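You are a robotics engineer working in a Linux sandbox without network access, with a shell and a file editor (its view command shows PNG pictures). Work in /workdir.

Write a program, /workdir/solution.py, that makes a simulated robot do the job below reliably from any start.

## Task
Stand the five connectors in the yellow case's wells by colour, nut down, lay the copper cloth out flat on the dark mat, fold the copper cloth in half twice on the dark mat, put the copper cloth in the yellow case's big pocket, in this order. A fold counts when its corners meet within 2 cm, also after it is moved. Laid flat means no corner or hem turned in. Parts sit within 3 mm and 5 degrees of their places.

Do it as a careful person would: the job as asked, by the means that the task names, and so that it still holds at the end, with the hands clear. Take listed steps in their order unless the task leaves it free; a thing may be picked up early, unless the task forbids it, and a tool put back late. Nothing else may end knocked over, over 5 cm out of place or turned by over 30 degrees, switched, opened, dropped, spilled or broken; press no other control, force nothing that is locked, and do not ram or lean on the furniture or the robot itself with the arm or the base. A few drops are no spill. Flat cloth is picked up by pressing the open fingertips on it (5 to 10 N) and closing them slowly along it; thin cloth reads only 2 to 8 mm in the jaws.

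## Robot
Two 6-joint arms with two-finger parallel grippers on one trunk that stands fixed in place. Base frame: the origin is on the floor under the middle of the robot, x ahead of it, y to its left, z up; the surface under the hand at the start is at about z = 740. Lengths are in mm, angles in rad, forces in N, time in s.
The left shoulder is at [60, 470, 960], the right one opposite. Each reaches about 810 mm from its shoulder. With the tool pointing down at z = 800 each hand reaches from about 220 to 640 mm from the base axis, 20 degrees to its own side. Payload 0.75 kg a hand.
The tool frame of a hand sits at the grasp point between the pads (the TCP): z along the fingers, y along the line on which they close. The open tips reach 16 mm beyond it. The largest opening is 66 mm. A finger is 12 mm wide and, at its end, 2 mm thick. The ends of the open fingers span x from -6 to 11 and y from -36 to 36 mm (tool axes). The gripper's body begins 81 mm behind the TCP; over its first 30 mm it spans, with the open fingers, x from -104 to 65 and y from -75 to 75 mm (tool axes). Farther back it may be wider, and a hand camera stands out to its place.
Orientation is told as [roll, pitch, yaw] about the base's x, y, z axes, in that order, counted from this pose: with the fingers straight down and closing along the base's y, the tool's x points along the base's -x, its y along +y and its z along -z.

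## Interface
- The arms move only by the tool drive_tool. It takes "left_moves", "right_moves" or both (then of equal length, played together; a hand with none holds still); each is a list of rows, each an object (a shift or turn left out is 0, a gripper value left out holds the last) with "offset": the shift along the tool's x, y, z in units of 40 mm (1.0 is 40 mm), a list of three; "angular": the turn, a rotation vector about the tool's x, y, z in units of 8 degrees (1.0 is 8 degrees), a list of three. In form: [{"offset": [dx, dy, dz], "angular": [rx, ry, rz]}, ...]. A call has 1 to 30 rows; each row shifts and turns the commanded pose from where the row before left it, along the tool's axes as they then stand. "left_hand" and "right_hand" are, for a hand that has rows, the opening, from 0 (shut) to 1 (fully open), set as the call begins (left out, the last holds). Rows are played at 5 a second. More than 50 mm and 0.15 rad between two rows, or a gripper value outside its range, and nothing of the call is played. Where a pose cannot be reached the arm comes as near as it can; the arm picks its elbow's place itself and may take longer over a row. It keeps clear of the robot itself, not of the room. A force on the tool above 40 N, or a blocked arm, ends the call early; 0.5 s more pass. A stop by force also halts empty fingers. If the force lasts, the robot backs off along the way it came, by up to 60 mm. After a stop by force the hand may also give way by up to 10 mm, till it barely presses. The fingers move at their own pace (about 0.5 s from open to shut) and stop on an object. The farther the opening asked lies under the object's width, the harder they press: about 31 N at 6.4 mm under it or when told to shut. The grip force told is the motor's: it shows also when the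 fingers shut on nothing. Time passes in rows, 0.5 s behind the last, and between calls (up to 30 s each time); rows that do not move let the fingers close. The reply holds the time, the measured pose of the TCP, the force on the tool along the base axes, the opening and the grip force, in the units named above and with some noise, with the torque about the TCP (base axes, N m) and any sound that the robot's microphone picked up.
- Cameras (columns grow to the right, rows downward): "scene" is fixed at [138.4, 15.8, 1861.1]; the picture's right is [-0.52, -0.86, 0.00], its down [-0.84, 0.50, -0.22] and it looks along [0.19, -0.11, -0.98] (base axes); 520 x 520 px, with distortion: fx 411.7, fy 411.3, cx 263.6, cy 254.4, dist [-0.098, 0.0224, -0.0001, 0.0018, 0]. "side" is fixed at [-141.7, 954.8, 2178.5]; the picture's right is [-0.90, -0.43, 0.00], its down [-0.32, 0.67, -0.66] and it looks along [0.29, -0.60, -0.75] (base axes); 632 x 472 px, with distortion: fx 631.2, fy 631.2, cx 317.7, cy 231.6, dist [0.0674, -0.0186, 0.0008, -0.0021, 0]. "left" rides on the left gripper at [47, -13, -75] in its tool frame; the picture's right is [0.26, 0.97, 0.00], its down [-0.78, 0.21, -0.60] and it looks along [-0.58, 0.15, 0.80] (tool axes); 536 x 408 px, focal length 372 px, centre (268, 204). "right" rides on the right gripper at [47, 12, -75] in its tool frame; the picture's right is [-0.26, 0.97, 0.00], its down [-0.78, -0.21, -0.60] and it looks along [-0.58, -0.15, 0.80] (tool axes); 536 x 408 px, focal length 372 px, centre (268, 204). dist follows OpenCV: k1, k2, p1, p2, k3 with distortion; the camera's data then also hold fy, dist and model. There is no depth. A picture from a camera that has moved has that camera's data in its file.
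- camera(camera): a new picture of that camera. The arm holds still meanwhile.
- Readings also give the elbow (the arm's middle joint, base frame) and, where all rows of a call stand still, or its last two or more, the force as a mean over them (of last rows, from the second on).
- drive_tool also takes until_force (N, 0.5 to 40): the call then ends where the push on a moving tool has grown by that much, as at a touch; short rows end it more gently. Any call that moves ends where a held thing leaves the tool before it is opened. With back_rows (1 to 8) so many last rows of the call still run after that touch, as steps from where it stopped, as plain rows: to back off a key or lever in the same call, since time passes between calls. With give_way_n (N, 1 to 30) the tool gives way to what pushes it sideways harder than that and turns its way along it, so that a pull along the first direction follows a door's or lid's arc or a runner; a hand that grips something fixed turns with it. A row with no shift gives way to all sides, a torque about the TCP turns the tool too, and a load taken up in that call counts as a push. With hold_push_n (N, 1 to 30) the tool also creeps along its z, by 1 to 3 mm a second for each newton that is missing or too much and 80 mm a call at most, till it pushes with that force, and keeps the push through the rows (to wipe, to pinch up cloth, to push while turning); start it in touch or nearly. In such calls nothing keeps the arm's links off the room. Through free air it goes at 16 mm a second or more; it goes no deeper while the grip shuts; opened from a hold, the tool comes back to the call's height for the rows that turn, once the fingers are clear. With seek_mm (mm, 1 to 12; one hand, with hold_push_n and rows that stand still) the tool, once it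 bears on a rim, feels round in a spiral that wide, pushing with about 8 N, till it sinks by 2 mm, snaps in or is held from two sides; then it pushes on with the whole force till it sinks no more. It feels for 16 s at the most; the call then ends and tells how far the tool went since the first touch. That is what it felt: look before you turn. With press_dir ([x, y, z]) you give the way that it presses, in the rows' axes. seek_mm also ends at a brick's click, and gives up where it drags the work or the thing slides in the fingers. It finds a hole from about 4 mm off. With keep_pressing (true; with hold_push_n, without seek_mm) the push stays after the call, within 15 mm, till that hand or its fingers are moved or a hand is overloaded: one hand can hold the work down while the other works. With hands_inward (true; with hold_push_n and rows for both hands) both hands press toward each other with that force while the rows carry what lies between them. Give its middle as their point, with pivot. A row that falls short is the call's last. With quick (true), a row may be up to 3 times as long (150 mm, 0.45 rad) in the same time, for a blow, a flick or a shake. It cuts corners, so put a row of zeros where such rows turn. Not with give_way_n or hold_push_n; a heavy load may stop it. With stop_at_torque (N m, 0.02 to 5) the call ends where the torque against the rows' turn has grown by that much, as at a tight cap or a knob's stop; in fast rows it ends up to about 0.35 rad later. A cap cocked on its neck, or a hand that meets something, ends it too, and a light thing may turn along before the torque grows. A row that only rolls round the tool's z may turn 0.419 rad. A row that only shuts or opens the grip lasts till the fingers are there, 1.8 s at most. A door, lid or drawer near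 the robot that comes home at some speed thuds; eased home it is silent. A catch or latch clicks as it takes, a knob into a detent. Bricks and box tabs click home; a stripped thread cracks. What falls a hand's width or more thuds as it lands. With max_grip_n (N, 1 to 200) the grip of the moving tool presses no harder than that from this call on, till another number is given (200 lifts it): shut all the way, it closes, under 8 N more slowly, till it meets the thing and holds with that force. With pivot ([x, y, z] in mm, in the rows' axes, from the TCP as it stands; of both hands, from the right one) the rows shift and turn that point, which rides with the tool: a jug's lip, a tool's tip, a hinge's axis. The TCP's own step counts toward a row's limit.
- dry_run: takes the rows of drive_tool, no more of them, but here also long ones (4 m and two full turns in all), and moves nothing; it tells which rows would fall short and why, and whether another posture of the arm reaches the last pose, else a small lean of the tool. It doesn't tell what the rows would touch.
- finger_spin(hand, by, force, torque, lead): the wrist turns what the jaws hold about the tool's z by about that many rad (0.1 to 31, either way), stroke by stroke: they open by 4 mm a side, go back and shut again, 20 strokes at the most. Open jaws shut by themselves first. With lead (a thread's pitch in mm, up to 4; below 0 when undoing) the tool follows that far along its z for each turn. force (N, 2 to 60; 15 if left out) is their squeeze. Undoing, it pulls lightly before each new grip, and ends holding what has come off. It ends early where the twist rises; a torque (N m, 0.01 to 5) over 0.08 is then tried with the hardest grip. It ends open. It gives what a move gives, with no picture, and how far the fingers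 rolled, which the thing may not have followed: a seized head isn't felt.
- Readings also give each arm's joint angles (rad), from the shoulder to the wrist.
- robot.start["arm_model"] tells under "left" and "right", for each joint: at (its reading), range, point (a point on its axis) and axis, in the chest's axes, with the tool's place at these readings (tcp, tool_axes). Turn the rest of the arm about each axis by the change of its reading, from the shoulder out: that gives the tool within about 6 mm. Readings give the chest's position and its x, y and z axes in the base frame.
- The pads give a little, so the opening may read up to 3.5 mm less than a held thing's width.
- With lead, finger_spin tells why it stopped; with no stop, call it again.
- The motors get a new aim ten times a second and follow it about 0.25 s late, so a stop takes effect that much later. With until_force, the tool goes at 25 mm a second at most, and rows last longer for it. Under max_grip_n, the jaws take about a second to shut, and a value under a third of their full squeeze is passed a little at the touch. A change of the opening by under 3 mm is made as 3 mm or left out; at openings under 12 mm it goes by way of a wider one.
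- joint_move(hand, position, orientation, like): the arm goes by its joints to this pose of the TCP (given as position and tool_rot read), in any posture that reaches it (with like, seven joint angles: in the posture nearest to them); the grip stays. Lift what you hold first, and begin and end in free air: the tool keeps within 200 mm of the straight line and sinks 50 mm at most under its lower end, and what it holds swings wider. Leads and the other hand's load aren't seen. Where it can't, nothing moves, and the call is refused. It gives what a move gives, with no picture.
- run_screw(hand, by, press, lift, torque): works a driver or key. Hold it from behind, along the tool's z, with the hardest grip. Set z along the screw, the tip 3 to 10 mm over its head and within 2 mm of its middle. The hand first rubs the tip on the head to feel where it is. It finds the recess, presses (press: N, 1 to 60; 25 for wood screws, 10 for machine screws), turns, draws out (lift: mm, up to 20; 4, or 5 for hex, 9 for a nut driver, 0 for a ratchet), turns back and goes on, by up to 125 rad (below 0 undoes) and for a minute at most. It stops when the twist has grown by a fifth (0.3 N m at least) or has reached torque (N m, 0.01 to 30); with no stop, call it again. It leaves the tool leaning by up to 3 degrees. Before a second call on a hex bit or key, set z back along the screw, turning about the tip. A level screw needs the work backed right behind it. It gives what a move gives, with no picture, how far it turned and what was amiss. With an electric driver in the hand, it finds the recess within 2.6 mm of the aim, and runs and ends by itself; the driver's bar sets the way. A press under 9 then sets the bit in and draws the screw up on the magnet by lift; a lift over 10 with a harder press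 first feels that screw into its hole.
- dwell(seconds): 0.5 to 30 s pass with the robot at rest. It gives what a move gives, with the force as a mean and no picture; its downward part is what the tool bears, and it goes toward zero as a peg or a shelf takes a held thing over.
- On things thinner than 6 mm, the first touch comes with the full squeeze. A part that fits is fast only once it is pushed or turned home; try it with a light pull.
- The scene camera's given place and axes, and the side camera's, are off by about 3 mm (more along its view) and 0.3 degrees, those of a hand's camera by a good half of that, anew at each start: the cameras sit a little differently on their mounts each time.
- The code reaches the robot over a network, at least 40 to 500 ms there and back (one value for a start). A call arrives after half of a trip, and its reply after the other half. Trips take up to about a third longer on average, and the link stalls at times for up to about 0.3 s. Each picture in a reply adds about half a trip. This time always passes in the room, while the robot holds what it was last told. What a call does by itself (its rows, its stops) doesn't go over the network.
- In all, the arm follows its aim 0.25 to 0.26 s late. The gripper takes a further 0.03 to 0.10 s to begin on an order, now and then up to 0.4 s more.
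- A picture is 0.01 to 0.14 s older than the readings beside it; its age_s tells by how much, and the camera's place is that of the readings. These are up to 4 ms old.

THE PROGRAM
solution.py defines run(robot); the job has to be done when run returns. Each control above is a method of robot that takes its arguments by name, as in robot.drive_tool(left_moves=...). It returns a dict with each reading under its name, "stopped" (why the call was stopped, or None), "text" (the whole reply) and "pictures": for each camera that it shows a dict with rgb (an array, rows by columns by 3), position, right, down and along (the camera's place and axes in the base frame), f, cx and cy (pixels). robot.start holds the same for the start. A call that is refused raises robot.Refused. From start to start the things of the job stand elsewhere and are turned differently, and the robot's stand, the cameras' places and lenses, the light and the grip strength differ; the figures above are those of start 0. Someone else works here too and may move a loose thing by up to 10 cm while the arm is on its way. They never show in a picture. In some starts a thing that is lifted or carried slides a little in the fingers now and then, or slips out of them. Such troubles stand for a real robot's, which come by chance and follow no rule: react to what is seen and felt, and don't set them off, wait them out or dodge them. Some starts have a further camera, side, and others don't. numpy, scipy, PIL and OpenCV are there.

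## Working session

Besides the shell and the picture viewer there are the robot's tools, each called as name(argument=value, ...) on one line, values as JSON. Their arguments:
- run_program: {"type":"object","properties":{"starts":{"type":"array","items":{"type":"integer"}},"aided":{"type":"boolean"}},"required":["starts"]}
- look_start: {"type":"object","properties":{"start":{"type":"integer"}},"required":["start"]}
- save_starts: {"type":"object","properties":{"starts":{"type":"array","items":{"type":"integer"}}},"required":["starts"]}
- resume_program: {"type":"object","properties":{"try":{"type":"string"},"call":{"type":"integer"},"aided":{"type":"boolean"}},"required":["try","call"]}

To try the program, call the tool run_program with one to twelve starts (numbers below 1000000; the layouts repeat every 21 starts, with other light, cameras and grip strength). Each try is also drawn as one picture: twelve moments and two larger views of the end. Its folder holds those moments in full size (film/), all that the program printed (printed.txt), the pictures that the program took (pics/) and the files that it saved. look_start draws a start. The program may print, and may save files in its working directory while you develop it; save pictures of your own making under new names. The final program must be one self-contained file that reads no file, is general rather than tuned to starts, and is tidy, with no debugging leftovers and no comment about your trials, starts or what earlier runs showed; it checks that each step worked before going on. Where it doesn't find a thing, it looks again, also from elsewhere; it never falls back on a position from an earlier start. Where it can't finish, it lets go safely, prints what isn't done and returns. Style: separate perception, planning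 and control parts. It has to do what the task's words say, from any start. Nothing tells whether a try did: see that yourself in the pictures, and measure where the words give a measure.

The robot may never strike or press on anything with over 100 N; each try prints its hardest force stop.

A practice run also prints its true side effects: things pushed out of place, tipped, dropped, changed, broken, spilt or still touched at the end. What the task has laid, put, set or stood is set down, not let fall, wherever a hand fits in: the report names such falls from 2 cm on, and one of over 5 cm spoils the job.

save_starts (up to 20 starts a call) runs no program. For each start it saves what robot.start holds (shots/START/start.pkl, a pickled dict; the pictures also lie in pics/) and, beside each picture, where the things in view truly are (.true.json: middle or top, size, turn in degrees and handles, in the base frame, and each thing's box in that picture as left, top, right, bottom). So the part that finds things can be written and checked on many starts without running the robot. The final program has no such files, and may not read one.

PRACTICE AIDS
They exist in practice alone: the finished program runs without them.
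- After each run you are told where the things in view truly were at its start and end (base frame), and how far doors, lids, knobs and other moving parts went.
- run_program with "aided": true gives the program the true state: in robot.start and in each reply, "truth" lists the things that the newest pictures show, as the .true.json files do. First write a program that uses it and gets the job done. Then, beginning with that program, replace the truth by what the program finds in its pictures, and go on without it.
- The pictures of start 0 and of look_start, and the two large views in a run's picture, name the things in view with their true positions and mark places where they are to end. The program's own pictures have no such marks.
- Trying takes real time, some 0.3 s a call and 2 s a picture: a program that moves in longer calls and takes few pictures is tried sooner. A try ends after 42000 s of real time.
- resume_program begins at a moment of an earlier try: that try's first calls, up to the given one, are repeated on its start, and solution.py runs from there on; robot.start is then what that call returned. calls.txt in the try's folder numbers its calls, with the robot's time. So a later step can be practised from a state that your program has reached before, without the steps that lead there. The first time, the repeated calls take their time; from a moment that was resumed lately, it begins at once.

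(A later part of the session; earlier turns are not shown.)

```bash
cd /workdir; cat src/80_cloth.py src/40_planning.py
```

```text
# Pinches, one after another till one holds: opening, depth inside the edge, push, tilt.
ONE_LAYER = [(38, 11, 8, 1.5 * DEG), (46, 17, 10, 1.5 * DEG), (56, 22, 12, 1.5 * DEG)]
TWO_LAYERS = [(48, 20, 10, 2 * DEG), (58, 25, 12, 2 * DEG)]
FOUR_LAYERS = [(60, 26, 12, 3 * DEG), (66, 30, 14, 3 * DEG)]
SIDE = {"left": 1, "right": -1}


class Handling:
    """Takes, carries and lays the cloth."""

    def __init__(self, job):
        self.job, self.rig, self.arms = job, job.rig, job.rig.arms
        self.yaws, self.blades = {}, {}

    def shape(self):
        self.job.park(*HANDS)
        shape = Shape.seen_in(self.rig.look("scene"))
        if shape is None:
            raise Setback("the cloth is not to be seen")
        return shape

    def floor(self, hand, xy=None):
        """The height at which this hand meets what lies under the cloth."""
        z = MAT_Z if xy is None else support_z(xy, self.job.mat, self.job.case)
        return z + self.job.touch[HANDS.index(hand)]

    def holds(self, hand):
        return 0.9 < self.rig.gap(hand) < 20

    def tips(self, hand):
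        return moved(self.rig.tool(hand), TIP * UP)

    def move(self, stations, **options):
        """Leads the hands through stations (hand: pose)."""
        stopped = self.rig.glide({hand: [station[hand] for station in stations] for hand in stations[0]}, **options)
        if stopped and stopped != OUT_OF_REACH:
            raise Setback(stopped)

    def carry(self, stations, **options):
        self.move(stations, **options)
        if not all(self.holds(hand) for hand in stations[0]):
            raise Setback("the cloth has left the fingers")

    def hover(self, poses, gap):
        """Brings the hands to 55 mm above these poses."""
        over = {hand: self.arms[hand].reaching(p[:2], 880, p[3], p[4:]) for hand, p in poses.items()}
        near = all(norm(self.rig.pose(hand)[:2] - p[:2]) < 60 for hand, p in poses.items())
        self.move([over] * (not near) + [{hand: raised(p, 55) for hand, p in poses.items()}],
                  pace=45, gaps=dict.fromkeys(poses, gap), rest=1, max_grip_n=25)

    def pinch_poses(self, spots, depth, tilt, bias, leans):
        poses = {hand: pinch_pose(self.arms[hand], tip, self.floor(hand, tip.xy), depth, tilt, bias, leans.get(hand, 0.0))
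                 for hand, tip in spots.items()}
        if any(p is None for p in poses.values()):
            raise Setback("a corner is out of reach")
        return poses

    def take(self, spots, pinches=ONE_LAYER, as_given=False, bias=0.0, leans=None):
        """Pinches a tip with each hand: the outer finger pushes it in, and it stands up between the pads.

        The hands' cameras confirm the tips and, unless they are to be taken as given, refine them.
        """
        spots, waiting = dict(spots), list(spots)
        for gap, depth, push, tilt in pinches:
            def planned():
                return self.pinch_poses({hand: spots[hand] for hand in waiting}, depth, tilt, bias, leans or {})

            self.hover(planned(), FULL_GAP)
            for hand in waiting:
                tip = spots[hand]
                seen = tip_near(self.rig.look(hand), tip, self.floor(hand, tip.xy), 45 if as_given else 22)
                if seen is None:
                    raise Setback("a corner is not where it was")
                spots[hand] = tip if as_given else seen
            self.pinch(planned(), gap, push)
            self.blades.update(dict.fromkeys(waiting, depth + gap / 2))
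            waiting = [hand for hand in waiting if not self.holds(hand)]
            if not waiting:
                return spots
            self.move([self.lift_off(waiting)], pace=15)
        raise Setback("the fingers get no hold on the cloth")

    def pinch(self, poses, gap, push):
        """Presses the open fingertips down at these poses and closes them."""
        rig = self.rig
        rig.descend({hand: p - np.r_[11 * p[4:], 0, 0, 0, 0] for hand, p in poses.items()}, [36, 22, 10],
                    gaps=dict.fromkeys(poses, gap))
        rig.still(poses, 5, hold_push_n=push)
        for hand, p in poses.items():
            self.job.touch[HANDS.index(hand)] += 0.5 * np.clip(rig.pose(hand)[2] - p[2], -3, 3)
            self.yaws[hand] = p[3]
        rig.still(poses, 5, gaps=dict.fromkeys(poses, 0), hold_push_n=push)

    def station(self, places, height, turns, leans=None):
        """Poses with the fingertips that high over the mat, each hand turned from its yaw at the pinch."""
        poses = {}
        for hand, xy in places.items():
            arm = self.arms[hand]
            yaw = np.clip(self.yaws[hand] + turns[hand], arm.bearing(xy) - 2.0, arm.bearing(xy) + 2.0)
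            poses[hand] = arm.reaching(xy, self.floor(hand) + height, yaw, leans[hand] if leans else (0.0, 0.0))
        return poses

    def lift_off(self, hands):
        return {hand: raised(self.rig.pose(hand), 30) for hand in hands}

    def release(self, targets, turns, leans=None, height=20.0):
        """Lets the held tips unroll onto the targets from a little above, so that they get no crease."""
        leans = leans or {hand: -0.35 * tip.outward for hand, tip in targets.items()}
        places = {hand: tip.xy - (self.blades[hand] + 0.35 * height) * tip.outward for hand, tip in targets.items()}
        low = self.station(places, height, turns, leans)
        self.rig.descend(low, [7, 0])
        self.rig.still(targets, 1, gaps=dict.fromkeys(targets, 26))
        away = {}
        for hand, tip in targets.items():
            run = np.clip(EASY_REACH - norm(places[hand] - self.arms[hand].shoulder[:2]), 0, 32)
            away.update(self.station({hand: places[hand] + run * tip.outward}, height + 8, turns, leans))
        self.move([away, {hand: raised(p, 50) for hand, p in away.items()}], pace=12)

    def turn_to(self, hand, tip, outward):
        """The turn that points the finger which was outside the tip along outward."""
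        outer = left_of(way(self.yaws[hand]))
        outer = outer * np.sign(outer @ tip.outward)
        return wrap(heading(outward) - heading(outer))

    def let_go(self):
        """Lowers whatever the hands still hold to the mat, and opens them."""
        holding = [hand for hand in HANDS if self.holds(hand)]
        places = {hand: self.tips(hand)[:2] for hand in holding}
        if any(self.tips(hand)[2] > MAT_Z + 40 for hand in holding):
            middle = np.mean(list(places.values()), 0)
            shift = np.clip((420, self.job.mat[1] / 2) - middle, -400, 400)
            turns = dict.fromkeys(holding, 0.0)
            places = {hand: xy + shift for hand, xy in places.items()}
            height = max(self.tips(hand)[2] for hand in holding) - MAT_Z
            self.rig.glide({hand: [self.station({hand: xy}, z, turns)[hand] for z in (max(height, 130), 30)]
                            for hand, xy in places.items()}, pace=20)
        self.rig.still(HANDS, 2, gaps=dict.fromkeys(HANDS, 40))


EASY_REACH = 700.0


class Spreading(Handling):
    """Lays the cloth out flat, by way of a roll with a corner at each end and a triangle."""

    MOST_STEPS = 12
    MOST_DENT = 10.0

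    def run(self):
        """Gives the flat cloth's shape."""
        history = []
        for _ in range(self.MOST_STEPS):
            shape = self.shape()
            if is_square(shape) and lies_ready(shape, self.job.mat) and not shape.dents(self.MOST_DENT):
                return shape
            step, *arguments = self.next_step(shape, history)
            history.append(step)
            try:
                step(*arguments)
            except Setback:
                self.let_go()
        raise Setback("the cloth does not come to lie flat")

    def next_step(self, shape, history):
        ends = shape.ends()
        apex, height = shape.apex(ends)
        long = norm(ends[0].xy - ends[1].xy) > 385
        if is_square(shape) and lies_ready(shape, self.job.mat) and history[-2:] != [self.brush] * 2:
            return self.brush, shape.dents(self.MOST_DENT)[0], shape
        if shape.share > 0.68:
            corners = shape.corners()
            return self.lay_by_edge, best_edge(self.arms, zip(corners, corners[1:] + corners[:1]), shape), shape
        if long and height > 150:
            return self.lay_by_edge, best_edge(self.arms, [(apex, end) for end in ends], shape), shape
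        if long:
            return self.stretch_diagonal, share_out(self.arms, ends)[1]
        if history[-1:] == [self.drag_out] and shape.middle[1] > 100:
            return self.drag_out, max(ends, key=lambda tip: tip.xy[1]), shape
        return self.drag_out, best_tip(self.arms["left"], shape), shape

    def drag_out(self, tip, shape):
        """Hangs the cloth from one tip and draws it out: the far corner comes to lie at the other end."""
        tail, along = np.array([400.0, 390.0]), np.array([0.0, -1.0])
        tip = self.take({"left": tip})["left"]
        turn_by = self.turn_to("left", tip, along)

        def station(xy, height, share=1.0):
            return self.station({"left": xy}, height, {"left": share * turn_by})

        self.carry([self.lift_off(["left"]), station(shape.middle, 250, 0.5), station(tail, 475)], pace=28, rest=4)
        self.carry([station(tail + run * along, height) for run, height in ((45, 410), (230, 225), (415, 50))], pace=24)
        self.release({"left": Tip(tail + 480 * along, along)}, {"left": turn_by}, {"left": (0.0, 0.0)})

    def stretch_diagonal(self, spots):
        """Lifts two opposite corners and lays the cloth as a triangle that points to the robot."""
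        spots = self.take(spots)
        outwards = {hand: np.array([0.0, SIDE[hand]]) for hand in HANDS}
        turns = {hand: self.turn_to(hand, spots[hand], outwards[hand]) for hand in HANDS}
        y, diagonal = self.job.mat[1] / 2 + 40, CLOTH_SIDE * np.sqrt(2)

        def station(x, height, slack=-8):
            return self.station({hand: (x, y) + (diagonal / 2 - self.blades[hand] - slack) * outwards[hand]
                                 for hand in HANDS}, height, turns)

        self.carry([self.lift_off(HANDS), station(350, 180, 0), station(310, 265)], pace=24, rest=4)
        self.carry([station(335, 200), station(510, 40)], pace=20)
        self.release({hand: Tip((540, y) + (diagonal / 2 + 8) * outwards[hand], outwards[hand]) for hand in HANDS},
                     turns, {hand: -0.3 * outwards[hand] for hand in HANDS})

    def lay_by_edge(self, spots, shape):
        """Lifts two neighbouring corners, wipes the far hem open, and lays the cloth toward the robot."""
        spots = self.take(spots)
        swing = wrap(np.pi / 2 - heading(spots["left"].xy - spots["right"].xy))
        turns = {hand: swing - 1.35 * SIDE[hand] * turns_over(spots, shape) for hand in HANDS}
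        middle = cloth_place(self.job.mat)
        targets = {hand: Tip(middle + (-CLOTH_SIDE / 2, SIDE[hand] * (CLOTH_SIDE / 2 + 4)), (-1, SIDE[hand]))
                   for hand in HANDS}

        def places(run, slack=0.0):
            return {hand: tip.xy - self.blades[hand] * tip.outward + (run, -SIDE[hand] * slack)
                    for hand, tip in targets.items()}

        half_way = {hand: (spots[hand].xy + xy) / 2 for hand, xy in places(200, 8).items()}
        self.carry([self.lift_off(HANDS), self.station(half_way, 170, dict.fromkeys(HANDS, swing / 2)),
                    self.station(places(230, 3), 320, turns), self.station(places(310), 345, turns)], pace=25, rest=3)
        self.carry([self.station(places(run), height, turns) for run, height in
                    ((250, 270), (160, 215), (50, 215), (15, 345), (320, 345))], pace=25, rest=4)
        self.carry([self.station(places(run), height, turns) for run, height in ((290, 290), (150, 140), (40, 42))], pace=20)
        self.release(targets, turns)

    def brush(self, dent, shape):
        """One hand holds the cloth down; the other passes outward just above it and turns a flap back."""
        hand, other = HANDS if dent.xy[1] > shape.middle[1] else HANDS[::-1]
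        arm = self.arms[hand]
        yaw = arm.bearing(dent.xy) + wrap(heading(dent.outward) - arm.bearing(dent.xy), np.pi)

        def over(run):
            return arm.reaching(dent.xy + run * dent.outward, self.floor(hand) + 5, yaw)

        spot = shape.middle - 45 * unit(dent.xy - shape.middle) + (0, 40 * SIDE[other])
        pin = self.arms[other].reaching(spot, self.floor(other), self.arms[other].bearing(spot))
        runs = np.linspace(-dent.flaw - 25, dent.flaw + 8, 4)
        self.hover({hand: over(runs[0] - 12), other: pin}, 0)
        self.rig.descend({hand: over(runs[0] - 12), other: pin}, [25, 10])
        self.rig.still([other], 4, hold_push_n=4, keep_pressing=True)
        self.rig.descend({hand: over(runs[0] - 6)}, [3])
        for run in runs:
            self.rig.descend({hand: over(run)}, [0])
        self.move([{hand: raised(over(runs[-1]), 55), other: raised(pin, 55)}], pace=15)


class Folding(Handling):
    """Folds the flat cloth twice and puts it into the pocket."""

    def carry_over(self, targets, turns, leans=None):
        """Lays the pinched tips on the targets. The way is a low roof, so the part that lies still stays."""
        starts = {hand: self.tips(hand)[:2] for hand in targets}
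        ends = {hand: tip.xy - self.blades[hand] * tip.outward for hand, tip in targets.items()}
        span = np.mean([norm(ends[hand] - starts[hand]) for hand in targets])

        def station(share, rise):
            return self.station({hand: starts[hand] + share * (ends[hand] - starts[hand]) for hand in targets},
                                rise * span + 4, {hand: turns[hand] * min(1.0, 1.3 * share) for hand in targets}, leans)

        self.carry([station(0.03, 0.05), station(0.25, 0.27), station(0.5, 0.45), station(0.72, 0.32), station(0.9, 0.15)], pace=16)
        self.release(targets, turns, leans)

    def fold_once(self, shape):
        """Lays the far half on the near half."""
        near_right, far_right, far_left, near_left = corner_tips(shape.frame())
        self.take({"left": far_left, "right": far_right}, as_given=True)
        self.carry_over({"left": near_left, "right": near_right}, {"left": -1.35, "right": 1.35})

    def fold_again(self, shape):
        """Lays the left half on the right half, after drawing the strip into the left arm's reach."""
        near_right, far_right, far_left, near_left = corner_tips(shape.frame())
        along = unit(far_left.xy - far_right.xy)
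        far_left.outward, far_right.outward = (unit(side * along - 0.42 * left_of(along)) for side in (1, -1))
        self.take({"left": far_left, "right": near_left}, TWO_LAYERS, as_given=True, leans={"left": -0.18, "right": 0.24})
        shoulder = self.arms["left"].shoulder[:2]
        shift = along * next(run for run in range(0, 200, 5) if norm(far_right.xy + (run + 45) * along - shoulder) < EASY_REACH)
        leans = {"left": (-0.1, -0.5), "right": (0.1, 0.6)}
        if shift.any():
            self.carry([self.station({hand: self.tips(hand)[:2] + share * shift for hand in HANDS}, 8, dict.fromkeys(HANDS, 0.0), leans)
                        for share in (0.1, 1.0)], pace=10)
        self.carry_over({"left": Tip(far_right.xy + shift, far_right.outward), "right": Tip(near_right.xy + shift, near_right.outward)},
                        {"left": 0.8, "right": -1.45}, leans)

    def stow(self, shape):
        """Takes the packet by its four corners and lays it along a diagonal of the pocket."""
        stack = self.take({"right": corner_tips(shape.frame())[0]}, FOUR_LAYERS, as_given=True, bias=0.6)["right"]
        middle, along = placed(self.job.case, POCKET_MIDDLE), way(self.job.case[2] + 0.75 * np.pi)
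        turn_by = self.turn_to("right", stack, along)

        def station(xy, height, share=1.0):
            return self.station({"right": xy}, height, {"right": share * turn_by})

        self.carry([self.lift_off(["right"]), station((stack.xy + shape.middle) / 2, 115, 0), station(shape.middle, 200, 0),
                    station(shape.middle + (50, 0), 270, 0.3), station(middle + (40, 40), 270), station(middle - 115 * along, 250)],
                   pace=22, rest=4)
        self.carry([station(middle + run * along, height) for run, height in ((-115, 190), (-70, 160), (-10, 110), (35, 55))], pace=14)
        self.release({"right": Tip(middle + 118 * along, along)}, {"right": turn_by}, {"right": (0.0, 0.0)}, 14.0)


# ======================================================================================
# Planning
# ======================================================================================

def finger_room(p, gap, posts):
    """The least distance from the fingers, which widen upward, to posts [x, y, top, radius]."""
    rise = posts[:, 2] - (p[2] - TIP)
    posts, rise = posts[rise > -3], np.maximum(rise[rise > -3], 0)
    x, y = np.abs(unplaced(p[[0, 1, 3]], posts)).T
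    beside = np.maximum(x - 10 - 0.3 * rise, 0)
    behind = np.maximum(np.maximum(y - gap / 2 - 3 - 0.22 * rise, gap / 2 - y), 0)
    return np.min(np.hypot(beside, behind) - posts[:, 3], initial=100.0)


def roomy_pose(arm, xy, z, gap, posts, liked_yaw):
    """The upright pose there that leaves the fingers most room among the posts."""
    poses = [pose(xy, z, yaw) for yaw in arm.bearing(xy) + np.arange(-100, 101, 5) * DEG]
    poses.sort(key=lambda p: 2 * abs(p[3] - liked_yaw) - min(finger_room(p, gap, posts), 16))
    for p in poses:
        if all(arm.joints_for(raised(p, dz)) is not None for dz in (0, 100)):
            return p
    return None


def pinch_pose(arm, tip, z, depth, tilt=0.0, bias=0.0, liked_lean=0.0):
    """Fingers that close on the tip's outward line, depth mm inside it, the outer one lower by tilt.

    Both fingertips have to bear, so the hand may only lean across that line. Where that is not
    enough to reach, the line is turned. bias tells which of two opposite yaws is wanted.
    """
    xy = tip.xy - depth * tip.outward
    bearing = arm.bearing(xy)
    swing = bias + wrap(heading(tip.outward) + np.pi / 2 - bearing - bias, np.pi)
    for share in np.arange(1, -0.01, -0.05):
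        yaw = bearing + share * swing
        closing = left_of(way(yaw)) * np.sign(left_of(way(yaw)) @ tip.outward)
        for lean in sorted(np.arange(-0.36, 0.63, 0.03), key=lambda lean: abs(lean - liked_lean)):
            p = by_tips(pose(xy, z, yaw, lean * way(yaw) - tilt * closing))
            if arm.takes(p) and arm.joints_for(raised(p, 55)) is not None:
                return p
    return None


def pinch_cost(arm, tip):
    """How awkward the tip is for this arm, in rad of leaning and turning."""
    p = pinch_pose(arm, tip, MAT_Z, 11)
    if p is None:
        return np.inf
    return norm(p[4:]) + 2 * abs(way(p[3]) @ tip.outward)


def share_out(arms, tips):
    """Gives two tips to the hands. Returns how awkward that is, and which hand takes which."""
    spots = dict(zip(HANDS, sorted(tips, key=lambda tip: -tip.xy[1])))
    across = unit(spots["left"].xy - spots["right"].xy)[1]
    return sum(pinch_cost(arms[hand], spots[hand]) for hand in HANDS) + 1 - across, spots


def turns_over(spots, shape):
    """Whether cloth that is lifted by these tips and drawn toward the robot lands on its other face."""
    return left_of(spots["left"].xy - spots["right"].xy) @ (shape.middle - spots["right"].xy) > 0


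def best_edge(arms, pairs, shape):
    """Of pairs of neighbouring corners, the one to lay the cloth by. Turning it over undoes curls."""
    def cost(pair):
        awkward, spots = share_out(arms, pair)
        return 10 * awkward + pair[0].flaw + pair[1].flaw - 10 * turns_over(spots, shape)

    return share_out(arms, min(pairs, key=cost))[1]


def best_tip(arm, shape):
    """The tip of a heap that looks most like a free corner; None if the arm reaches none."""
    costs = {tip: tip.flaw + 8 * pinch_cost(arm, tip) + 0.1 * tip.xy[0] for tip in shape.tips()[:6]}
    return min((tip for tip in costs if np.isfinite(costs[tip])), key=costs.get, default=None)


def cloth_place(mat):
    """Where the middle of the flat cloth should be: on the mat, and in good reach of both hands."""
    return np.array([np.clip(448, mat[0] - 32, mat[0] + 25), np.clip(-30, mat[1] - 28, mat[1] + 28)])


def is_square(shape):
    """Whether all of the cloth lies open, but for its corners."""
    return shape.share > 0.94 and side_lengths(shape.frame()).min() > CLOTH_SIDE - 16


def lies_ready(shape, mat):
    """Whether the open cloth lies on the mat, straight and in reach."""
    corners = shape.frame()
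    askew = heading(corners[1] + corners[2] - corners[0] - corners[3])
    return (np.abs(unplaced(mat, corners)).max() < MAT_HALF + 2 and abs(askew) < 10 * DEG
            and norm(shape.middle - cloth_place(mat)) < 35 and corners[:, 0].min() > 262)
```

```bash
cd /workdir; cat src/35_cloth.py; cat dev/harness.py dev/build.py dev/c4.py dev/e16.py dev/lib.py; cat dev/t19.py dev/t23.py dev/t16.py dev/res.sh
```

```text
# ======================================================================================
# Perception: the cloth
# ======================================================================================

TABLE = Plan((150, -660), (740, 640), 1.5)


class Tip:
    """A pointed place on the cloth's outline. flaw is how far it is from a flat, square corner (mm)."""

    def __init__(self, xy, outward, angle=np.pi / 2, flaw=0.0):
        self.xy, self.outward, self.angle, self.flaw = np.asarray(xy, float), unit(outward), angle, flaw


def copper_map(view, plan, z):
    """Where the picture shows copper cloth on that plane."""
    pixels = view.project(at_height(plan.xy, z))
    chroma = view.sample(view.chroma, pixels)
    redness = chroma[..., 0] - 0.45 * chroma[..., 1]
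    seen = view.shows(pixels, none_of(DARK, RED, YELLOW))
    slate = ndimage.maximum_filter(view.labels == SLATE, 7)
    mask = seen & (redness > np.where(view.pick(slate, pixels, False), 0.14, 0.17))
    return cv2.morphologyEx(mask.astype(np.uint8), cv2.MORPH_OPEN, np.ones((3, 3)))


class Shape:
    """The cloth's outline from above, as points STEP mm apart, anticlockwise."""

    STEP = 2.0

    def __init__(self, contour):
        if cv2.contourArea(contour.astype(np.float32), True) < 0:
            contour = contour[::-1]
        contour = ndimage.gaussian_filter1d(contour, 1.2, axis=0, mode="wrap")
        closed = np.vstack([contour, contour[:1]])
        run = np.r_[0, np.cumsum(norm(np.diff(closed, axis=0)))]
        stations = np.arange(0, run[-1], self.STEP)
        self.points = np.stack([np.interp(stations, run, closed[:, k]) for k in (0, 1)], 1)
        moments = cv2.moments(self.points.astype(np.float32))
        self.share = moments["m00"] / CLOTH_SIDE ** 2
        self.middle = np.array([moments["m10"], moments["m01"]]) / moments["m00"]

    @staticmethod
    def seen_in(view):
        """The largest patch of cloth on the table, or None."""
        contours, _ = cv2.findContours(copper_map(view, TABLE, MAT_Z + 2), cv2.RETR_EXTERNAL, cv2.CHAIN_APPROX_NONE)
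        largest = max(contours, key=cv2.contourArea, default=None)
        if largest is None or cv2.contourArea(largest) * TABLE.cell ** 2 < 0.05 * CLOTH_SIDE ** 2:
            return None
        return Shape(TABLE.to_xy(largest[:, 0]))

    def stretch(self, index, first, last):
        """The points from first to last mm along the outline from a point."""
        steps = np.arange(round(first / self.STEP), round(last / self.STEP) + 1)
        return self.points[(index + steps) % len(self.points)]

    def tip_at(self, index, leg=40):
        legs = [self.stretch(index, -leg, -8)[::-1], self.stretch(index, 8, leg)]
        ways = [unit(part[-4:].mean(0) - part[:4].mean(0)) for part in legs]
        bends = [np.abs((part - part.mean(0)) @ left_of(along)).max() for part, along in zip(legs, ways)]
        angle = wrap(heading(ways[0]) - heading(ways[1]) - np.pi) + np.pi
        normals = left_of(np.array(ways))
        point = self.points[index]
        offsets = [(part.mean(0) - point) @ normal for part, normal in zip(legs, normals)]
        blunt = norm(np.linalg.lstsq(normals, offsets, rcond=0.1)[0])
        flaw = sum(bends) + max(0.0, blunt - 3) + 20 * abs(angle - np.pi / 2)
        outward = unit(point - self.stretch(index, -24, 24).mean(0))
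        return Tip(point + 2.5 * outward, outward, angle, flaw)

    def tips(self):
        """All pointed places, the most like a corner first."""
        before, after = (np.roll(self.points, k, 0) for k in (8, -8))
        bulge = ((self.points - before) * -left_of(unit(after - before))).sum(1)
        peaks = (bulge == ndimage.maximum_filter1d(bulge, 15, mode="wrap")) & (bulge > 4)
        return sorted((self.tip_at(index) for index in np.flatnonzero(peaks)), key=lambda tip: tip.flaw)

    def farthest(self, direction):
        return self.tip_at(int((self.points @ direction).argmax()))

    def ends(self):
        """The two tips that lie farthest apart."""
        apart = norm(self.points[:, None] - self.points[None])
        return [self.tip_at(index) for index in np.unravel_index(apart.argmax(), apart.shape)]

    def apex(self, ends):
        """The tip farthest from the line through the ends, and how far that is."""
        across = left_of(unit(ends[0].xy - ends[1].xy))
        heights = (self.points - ends[0].xy) @ across
        index = np.abs(heights).argmax()
        return self.tip_at(int(index)), abs(heights[index])

    def box(self):
        """The corners of the tightest rectangle round it, anticlockwise."""
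        corners = cv2.boxPoints(cv2.minAreaRect(self.points.astype(np.float32))).astype(float)
        return corners[np.argsort(heading((corners - corners.mean(0)).T))]

    def corners(self):
        """The tips toward the rectangle's corners."""
        box = self.box()
        return [self.farthest(unit(box[k] - box[k - 1]) + unit(box[k] - box[k - 3])) for k in range(4)]

    def frame(self):
        """Where the outer lines of its four sides meet, anticlockwise from the near right."""
        box = self.box()
        normals, offsets = [], []
        for a, b in zip(np.roll(box, 1, 0), box):
            along = unit(b - a)
            run, depth = (self.points - a) @ along, (self.points - a) @ left_of(along)
            near = (depth < 45) & (np.abs(run / norm(b - a) - 0.5) < 0.38)
            run, depth, line = run[near], depth[near], np.zeros(2)
            for slack in (20, 10, 5, 3, 3) * int(near.sum() > 10):
                miss = depth - np.polyval(line, run)
                line = np.polyfit(run, depth, 1, w=1 / np.hypot(1, np.maximum(miss, -0.3 * miss) * 2 / slack))
            normals.append(left_of(along) - line[0] * along)
            offsets.append(normals[-1] @ a + line[1])
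        return np.array([np.linalg.solve([normals[k], normals[k - 3]], [offsets[k], offsets[k - 3]]) for k in range(4)])

    def beyond(self, xy):
        """How far a point lies outside the outline (below 0: inside)."""
        return -cv2.pointPolygonTest(self.points.astype(np.float32), (float(xy[0]), float(xy[1])), True)

    def dents(self, least):
        """Places where the outline falls short of its frame by more than that, the deepest first."""
        corners = self.frame()
        border = np.vstack([np.linspace(a, b, 40, endpoint=False) for a, b in zip(corners, np.roll(corners, -1, 0))])
        depths = np.array([self.beyond(xy) for xy in border])
        dents = []
        for k in np.argsort(-depths):
            if depths[k] > least and all(norm(border[k] - dent.xy) > 65 for dent in dents):
                inner = self.points[norm(self.points - border[k]) < depths[k] + 2].mean(0)
                dents.append(Tip(inner, border[k] - inner, flaw=depths[k]))
        return dents


def corner_tips(corners):
    """The tips of a four-sided frame."""
    return [Tip(corners[k], unit(corners[k] - corners[k - 1]) + unit(corners[k] - corners[k - 3])) for k in range(4)]


def side_lengths(corners):
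    return norm(np.roll(corners, -1, 0) - corners)


def tip_near(view, tip, z, slack):
    """The tip as a hand's camera shows it from close by; None if it isn't within slack."""
    plan = Plan(tip.xy - 25 - slack, tip.xy + 25 + slack, 0.75)
    offsets = plan.xy[copper_map(view, plan, z) > 0] - tip.xy
    along, across = offsets @ tip.outward, offsets @ left_of(tip.outward)
    near = (np.abs(across) < 16) & (along > -10 - slack)
    if near.sum() < 40:
        return None
    reach = along[near] - 0.15 * np.abs(across[near])
    offset = offsets[near][reach > reach.max() - 0.8].mean(0)
    return Tip(tip.xy + offset, tip.outward, tip.angle, tip.flaw) if norm(offset) < slack else None


# ---- development harness
import pickle, base64, zlib, traceback
np.set_printoptions(suppress=True, precision=2, linewidth=200)
import builtins, io
OUT = []
def print(*a):
    f = io.StringIO(); builtins.print(*a, file=f); OUT.append(f.getvalue())
VIEWS = []; NCALL = [0]; CHECK = {}
_call, _look = Rig.call, Rig.look
def call(self, control, **a):
    r = _call(self, control, **a); NCALL[0] += 1
    if r.get("stopped"): print("  [%d] stopped:" % NCALL[0], r["stopped"])
    odd = [l for l in r.get("text", "").split("\n") if l != "taken" and not any(l.startswith(k) for k in ("clock", "left_", "right_", "chest", "left joints allow", "right joints allow"))]
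    if odd: print("  [%d] text:" % NCALL[0], odd)
    snapshot(); return r
def look(self, camera):
    v = _look(self, camera)
    VIEWS.append(dict(call=NCALL[0], camera=camera, frame=v.frame, tool=v.tool, joints=v.joints, tone=v.tone, gap=getattr(v, 'gap', None), truth=self.readings.get("truth"),
                      poses={h: self.pose(h) for h in HANDS}, gaps={h: self.gap(h) for h in HANDS}))
    return v
Rig.call, Rig.look = call, look
JOB = [None]; FROM = [None]
def snapshot():
    j = JOB[0]
    if j is None: return
    r = j.rig
    CHECK[NCALL[0]] = pickle.dumps(dict(job={k: v for k, v in j.__dict__.items() if isinstance(v, (np.ndarray, int, float, str, bool, tuple, type(None)))},
        rig={k: v for k, v in r.__dict__.items() if k not in ("robot", "arms", "aims")}, errors={h: r.arms[h].errors for h in HANDS}))
def cloth_truth(j):
    for t in j.rig.readings.get("truth") or []:
        if t["name"] == "copper cloth": return t
def tell(j, tag=""):
    t = cloth_truth(j)
    print("[%d] %s" % (NCALL[0], tag), "t=%.0f" % j.rig.readings["clock"], "gaps", j.rig.gap("left"), j.rig.gap("right"),
          t and (np.array(t["own_corners"]).astype(int).tolist(), t["lies_open"], t["top_z"]))
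class _Start:
    def __init__(s, r): s.start = r
def run(robot):
    if STATES:
        sts = [(k, pickle.loads(zlib.decompress(base64.b64decode(v)))) for k, v in STATES.items()]
        key, st = min(sts, key=lambda s: abs(s[1]["rig"]["readings"]["clock"] - robot.start["clock"]) + 50 * np.abs(np.subtract(s[1]["rig"]["readings"]["left_joint angles"], robot.start["left_joint angles"])).sum())
        STATE_CALL = key[1]; FROM[0] = key; print("resumed", key, st["rig"]["readings"]["clock"], robot.start["clock"])
        job = Job(_Start(st["rig"]["readings"])); job.rig.robot = robot
        job.__dict__.update(st["job"]); job.rig.__dict__.update(st["rig"]); NCALL[0] = STATE_CALL
        for h in HANDS: job.rig.arms[h].errors = st["errors"][h]
    else:
        job = Job(robot)
    JOB[0] = job
    try:
        experiment(job)
    except Exception:
        builtins.print('EXCEPTION')
        print("".join(l for l in traceback.format_exc().splitlines(True) if "^^" not in l and "~~" not in l)[-600:])
    finally:
        pickle.dump(dict(views=VIEWS, check=CHECK), open("log.pkl", "wb"))
        open("log.txt", "w").write("".join(OUT))
import sys,glob,pickle,base64,zlib
# build.py a.py,b.py [run call]...
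src=''.join(open(f).read() for f in sorted(glob.glob('/workdir/src/*.py')))
if len(sys.argv)>1:
    st={}
    for run,c in zip(sys.argv[2::2],sys.argv[3::2]):
        st[run,int(c)]=base64.b64encode(zlib.compress(pickle.load(open(f'/workdir/runs/{run}/log.pkl','rb'))['check'][int(c)])).decode()
    src+=open('/workdir/dev/harness.py').read()+f'\nSTATES={st!r}\n'+''.join(open(f).read() for f in sys.argv[1].split(','))
compile(src,'solution.py','exec')
open('/workdir/solution.py','w').write(src)

def _fmt(a):
    if isinstance(a,Tip): return 'Tip(%s,%d,f%.0f)'%(a.xy.round().astype(int).tolist(),heading(a.outward)/DEG,a.flaw)
    if isinstance(a,dict): return '{'+' '.join(k[0]+':'+_fmt(v) for k,v in a.items())+'}'
    if isinstance(a,(Shape,list)): return ''
    if isinstance(a,np.ndarray): return str(a.round().astype(int).tolist())
    return '%.2f'%a if isinstance(a,float) else str(a)
SUM=[]
def _wrap(cls,name,after=None,short=None):
    f=getattr(cls,name)
    def g(self,*a,**k):
        if short: print('[%d] %s'%(NCALL[0],name.upper()),*[_fmt(x) for x in a]); SUM.append(short)
        try: r=f(self,*a,**k)
        except Setback as e:
            if short: print('   SETBACK',e); SUM.append('!')
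            raise
        if after: after(self,r,*a,**k)
        return r
    setattr(cls,name,g)
def _shape(self,shape):
    t=cloth_truth(self.job); F=shape.frame(); ends=shape.ends()
    c=np.array(t['own_corners']) if t else np.zeros((4,3))
    print('[%d] SHAPE %.3f/%s'%(NCALL[0],shape.share,t and t['lies_open']),'len %.0f h %.0f'%(norm(ends[0].xy-ends[1].xy),shape.apex(ends)[1]),'true',c.astype(int).tolist())
    if shape.share>.68 or isinstance(self,Folding): print('      frame',F.round().astype(int).tolist(),side_lengths(F).round().astype(int).tolist(),[_fmt(d) for d in shape.dents(6)])
    SUM.append('%d'%(100*t['lies_open']) if t else '?')
    if isinstance(self,Folding) and t:
        D=norm(c[:,None]-c[None]); Dxy=norm(c[:,None,:2]-c[None,:,:2])
        if t['lies_open']>.4: m=lambda D:np.sort(D,1)[:,1].max()
        else: m=lambda D:D.max()
        print('      MEET xy %.0f xyz %.0f'%(m(Dxy),m(D))); SUM.append('(%.0f/%.0f)'%(m(Dxy),m(D)))
def _pinch(self,r,poses,gap,push):
    print('   pinch %d'%gap,[(h[0],(self.rig.pose(h)-p)[:3].round().astype(int).tolist(),'yaw %.0f lean %.0f'%(p[3]/DEG,norm(p[4:])/DEG),self.rig.gap(h)) for h,p in poses.items()])
def _release(self,r,targets,*a,**k):
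    if isinstance(self,Folding): print('   released',_fmt(targets))
_wrap(Handling,'shape',_shape); _wrap(Handling,'pinch',_pinch); _wrap(Handling,'release',_release)
for n,s in (('drag_out','D'),('stretch_diagonal','S'),('lay_by_edge','L'),('brush','B')): _wrap(Spreading,n,short=s)
for n,s in (('fold_once','F1'),('fold_again','F2'),('stow','W')): _wrap(Folding,n,short=s)
def experiment(job):
    try:
        if not STATES: job.survey()
        print('mat',job.mat,'case',job.case)
        S=Spreading(job); S.MOST_STEPS=7; F=Folding(job)
        try: shape=S.run()
        except Setback as e:
            shape=S.shape()
            if shape.share<.9: raise
        F.fold_once(shape); shape=F.shape(); F.fold_again(shape); job.rig.look('right'); shape=F.shape(); F.stow(shape); job.rig.look('right'); F.shape()
    finally: builtins.print(*SUM)
import glob,json,pickle,time,sys,os
exec(''.join(open(f).read() for f in sorted(glob.glob('/workdir/src/*.py'))))
from u import truth
np.set_printoptions(suppress=True,precision=2,linewidth=200)
def views(run,only=None):
    run='/workdir/runs/'+run; V=pickle.load(open(run+'/log.pkl','rb'))['views']
    fs=[f for f in sorted(glob.glob(run+'/pics/*.png'),key=lambda f:int(os.path.basename(f).split('_')[0])) if not os.path.basename(f).startswith('000')][-len(V):]
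    out=[]
    for f,d in zip(fs,V):
        assert d['camera'] in f,(f,d['camera'])
        if only and not only(d): continue
        p=json.load(open(f[:-4]+'.json')); p['rgb']=cv2.imread(f)[:,:,::-1]; v=View(p,d['tone']); v.frame=d['frame']; v.tool=d['tool']; v.joints=d['joints']; v.gap=d['gap']; v.info=d; v.file=f; v.call=d['call']; v.camera=d['camera']; out.append(v)
    return out
def state(run,call):
    return pickle.loads(pickle.load(open('/workdir/runs/'+run+'/log.pkl','rb'))['check'][call])
def sheet(ims,cols,name='a'):
    ims=[i if i.ndim==3 else np.dstack([i]*3) for i in ims]; ims=[np.clip(i,0,255).astype(np.uint8) for i in ims]
    H=max(i.shape[0] for i in ims)+2;W=max(i.shape[1] for i in ims)+2
    ims=[np.pad(i,((0,H-i.shape[0]),(0,W-i.shape[1]),(0,0))) for i in ims]
    while len(ims)%cols: ims.append(np.zeros((H,W,3),np.uint8))
    cv2.imwrite(f'/workdir/pics/{name}.png',np.vstack([np.hstack(ims[i:i+cols]) for i in range(0,len(ims),cols)])[:,:,::-1])
def txt(im,s,xy=(3,13)):
    im=np.ascontiguousarray(np.clip(im,0,255).astype(np.uint8)); cv2.putText(im,str(s),xy,0,.45,(255,255,0),1); return im
def ortho(v,plan,z=742):
    return v.sample(v.rgb,v.project(at_height(plan.xy,z)))
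def up(im): return np.ascontiguousarray(np.swapaxes(im,0,1)[::-1,::-1])
PAL=np.array([(70,80,100),(150,110,60),(230,200,0),(255,0,0),(255,130,0),(0,60,255),(0,200,0),(255,160,170),(255,255,255),(0,0,0),(90,0,90)],np.uint8)
def crop(im,px,r,s=1):
    o=cv2.getRectSubPix(np.clip(im,0,255).astype(np.uint8),(2*r,2*r),tuple(float(a) for a in px)); return cv2.resize(o,None,fx=s,fy=s,interpolation=cv2.INTER_NEAREST)
def overlay(v,o,r=75,s=3,centre=None):
    px=v.project(o.points); c=np.rint(px.mean(0) if centre is None else centre); im=crop(v.rgb*1.4,c-.5,r,s); ok=o.agreeing(v)
    for p,k in zip(px,ok): cv2.circle(im,tuple(np.rint((p-c+r+.5)*s-.5).astype(int)),1,(0,255,255) if k else (255,0,255),-1)
    return im
from lib import *
run=sys.argv[1] if sys.argv[1]!='-' else sorted(os.listdir('/workdir/runs'))[-1]
cams=sys.argv[2].split(','); cols=int(sys.argv[3]); lo=int(sys.argv[4]) if len(sys.argv)>4 else 0; hi=int(sys.argv[5]) if len(sys.argv)>5 else 9999
V=views(run,lambda d:d['camera'] in cams and lo<=d['call']<=hi)
sheet([txt(np.clip(v.rgb[:300,90:450]*1.4,0,255),'%s %d'%(v.camera,v.call)) for v in V],cols)
from lib import *
# t23.py glob cols skip : parked scene views of every start, from the first open one on
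ims=[]; pl=Plan((230,-520),(680,250),2.3); cols=int(sys.argv[2]); first=sys.argv[3]
for r in sorted(glob.glob('/workdir/runs/'+sys.argv[1]),key=lambda r:int(r.split('start')[1])):
    log=open(r+'/log.txt').read(); r=os.path.basename(r)
    if first not in log: continue
    lo=int(log[:log.index(first)].split('[')[-1].split(']')[0])
    V=views(r,lambda d:d['call']>=lo and d['camera']=='scene' and d['poses']['left'][1]>600 and d['poses']['right'][1]<-600)[:cols]
    row=[]
    for v in V:
        im=np.clip(ortho(v,pl)*1.5,0,255).astype(np.uint8); cell=lambda p:tuple(np.rint(pl.to_cells(p)).astype(int))
        t=[t for t in v.info['truth'] or [] if 'cloth' in t['name']]
        for c in (t[0]['own_corners'] if t else []): cv2.circle(im,cell(c),2,(0,255,0),1)
        row.append(txt(up(im),'%s %d %s'%(r.split('start')[1],v.call,t[0]['lies_open'] if t else '')))
    ims+=row+[np.zeros((5,5,3))]*(-len(row)%cols)
sheet(ims,cols)
from lib import *
# t16.py cols run:call ...
ims=[]; pl=Plan((215,-270),(655,250),1.0)
for a in sys.argv[2:]:
    r,c=a.split(':'); V=views(r,lambda d:d['camera']=='scene' and (c=='e' or d['call']==int(c)))[-1:]
    for v in V:
        im=np.clip(v.sample(v.rgb,v.project(at_height(pl.xy,744)))*1.6,0,255).astype(np.uint8); cell=lambda p:tuple(np.rint(pl.to_cells(p)).astype(int))
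        t=[t for t in v.info['truth'] or [] if 'cloth' in t['name']]
        for k in (t[0]['own_corners'] if t else []): cv2.circle(im,cell(k),3,(0,255,0),1)
        ims.append(txt(up(im),'%s %d %s'%(r,v.call,t[0]['lies_open'] if t else '')))
sheet(ims,int(sys.argv[1]))
#!/bin/bash
# res.sh lo cols
date; cd /workdir/runs; R=$(ls -t | head -1); echo $R; cat $R/log.txt | grep -v "text: \['stopped"; cd ../dev; python3 t13.py $R $1 9999 ${2:-4}
```

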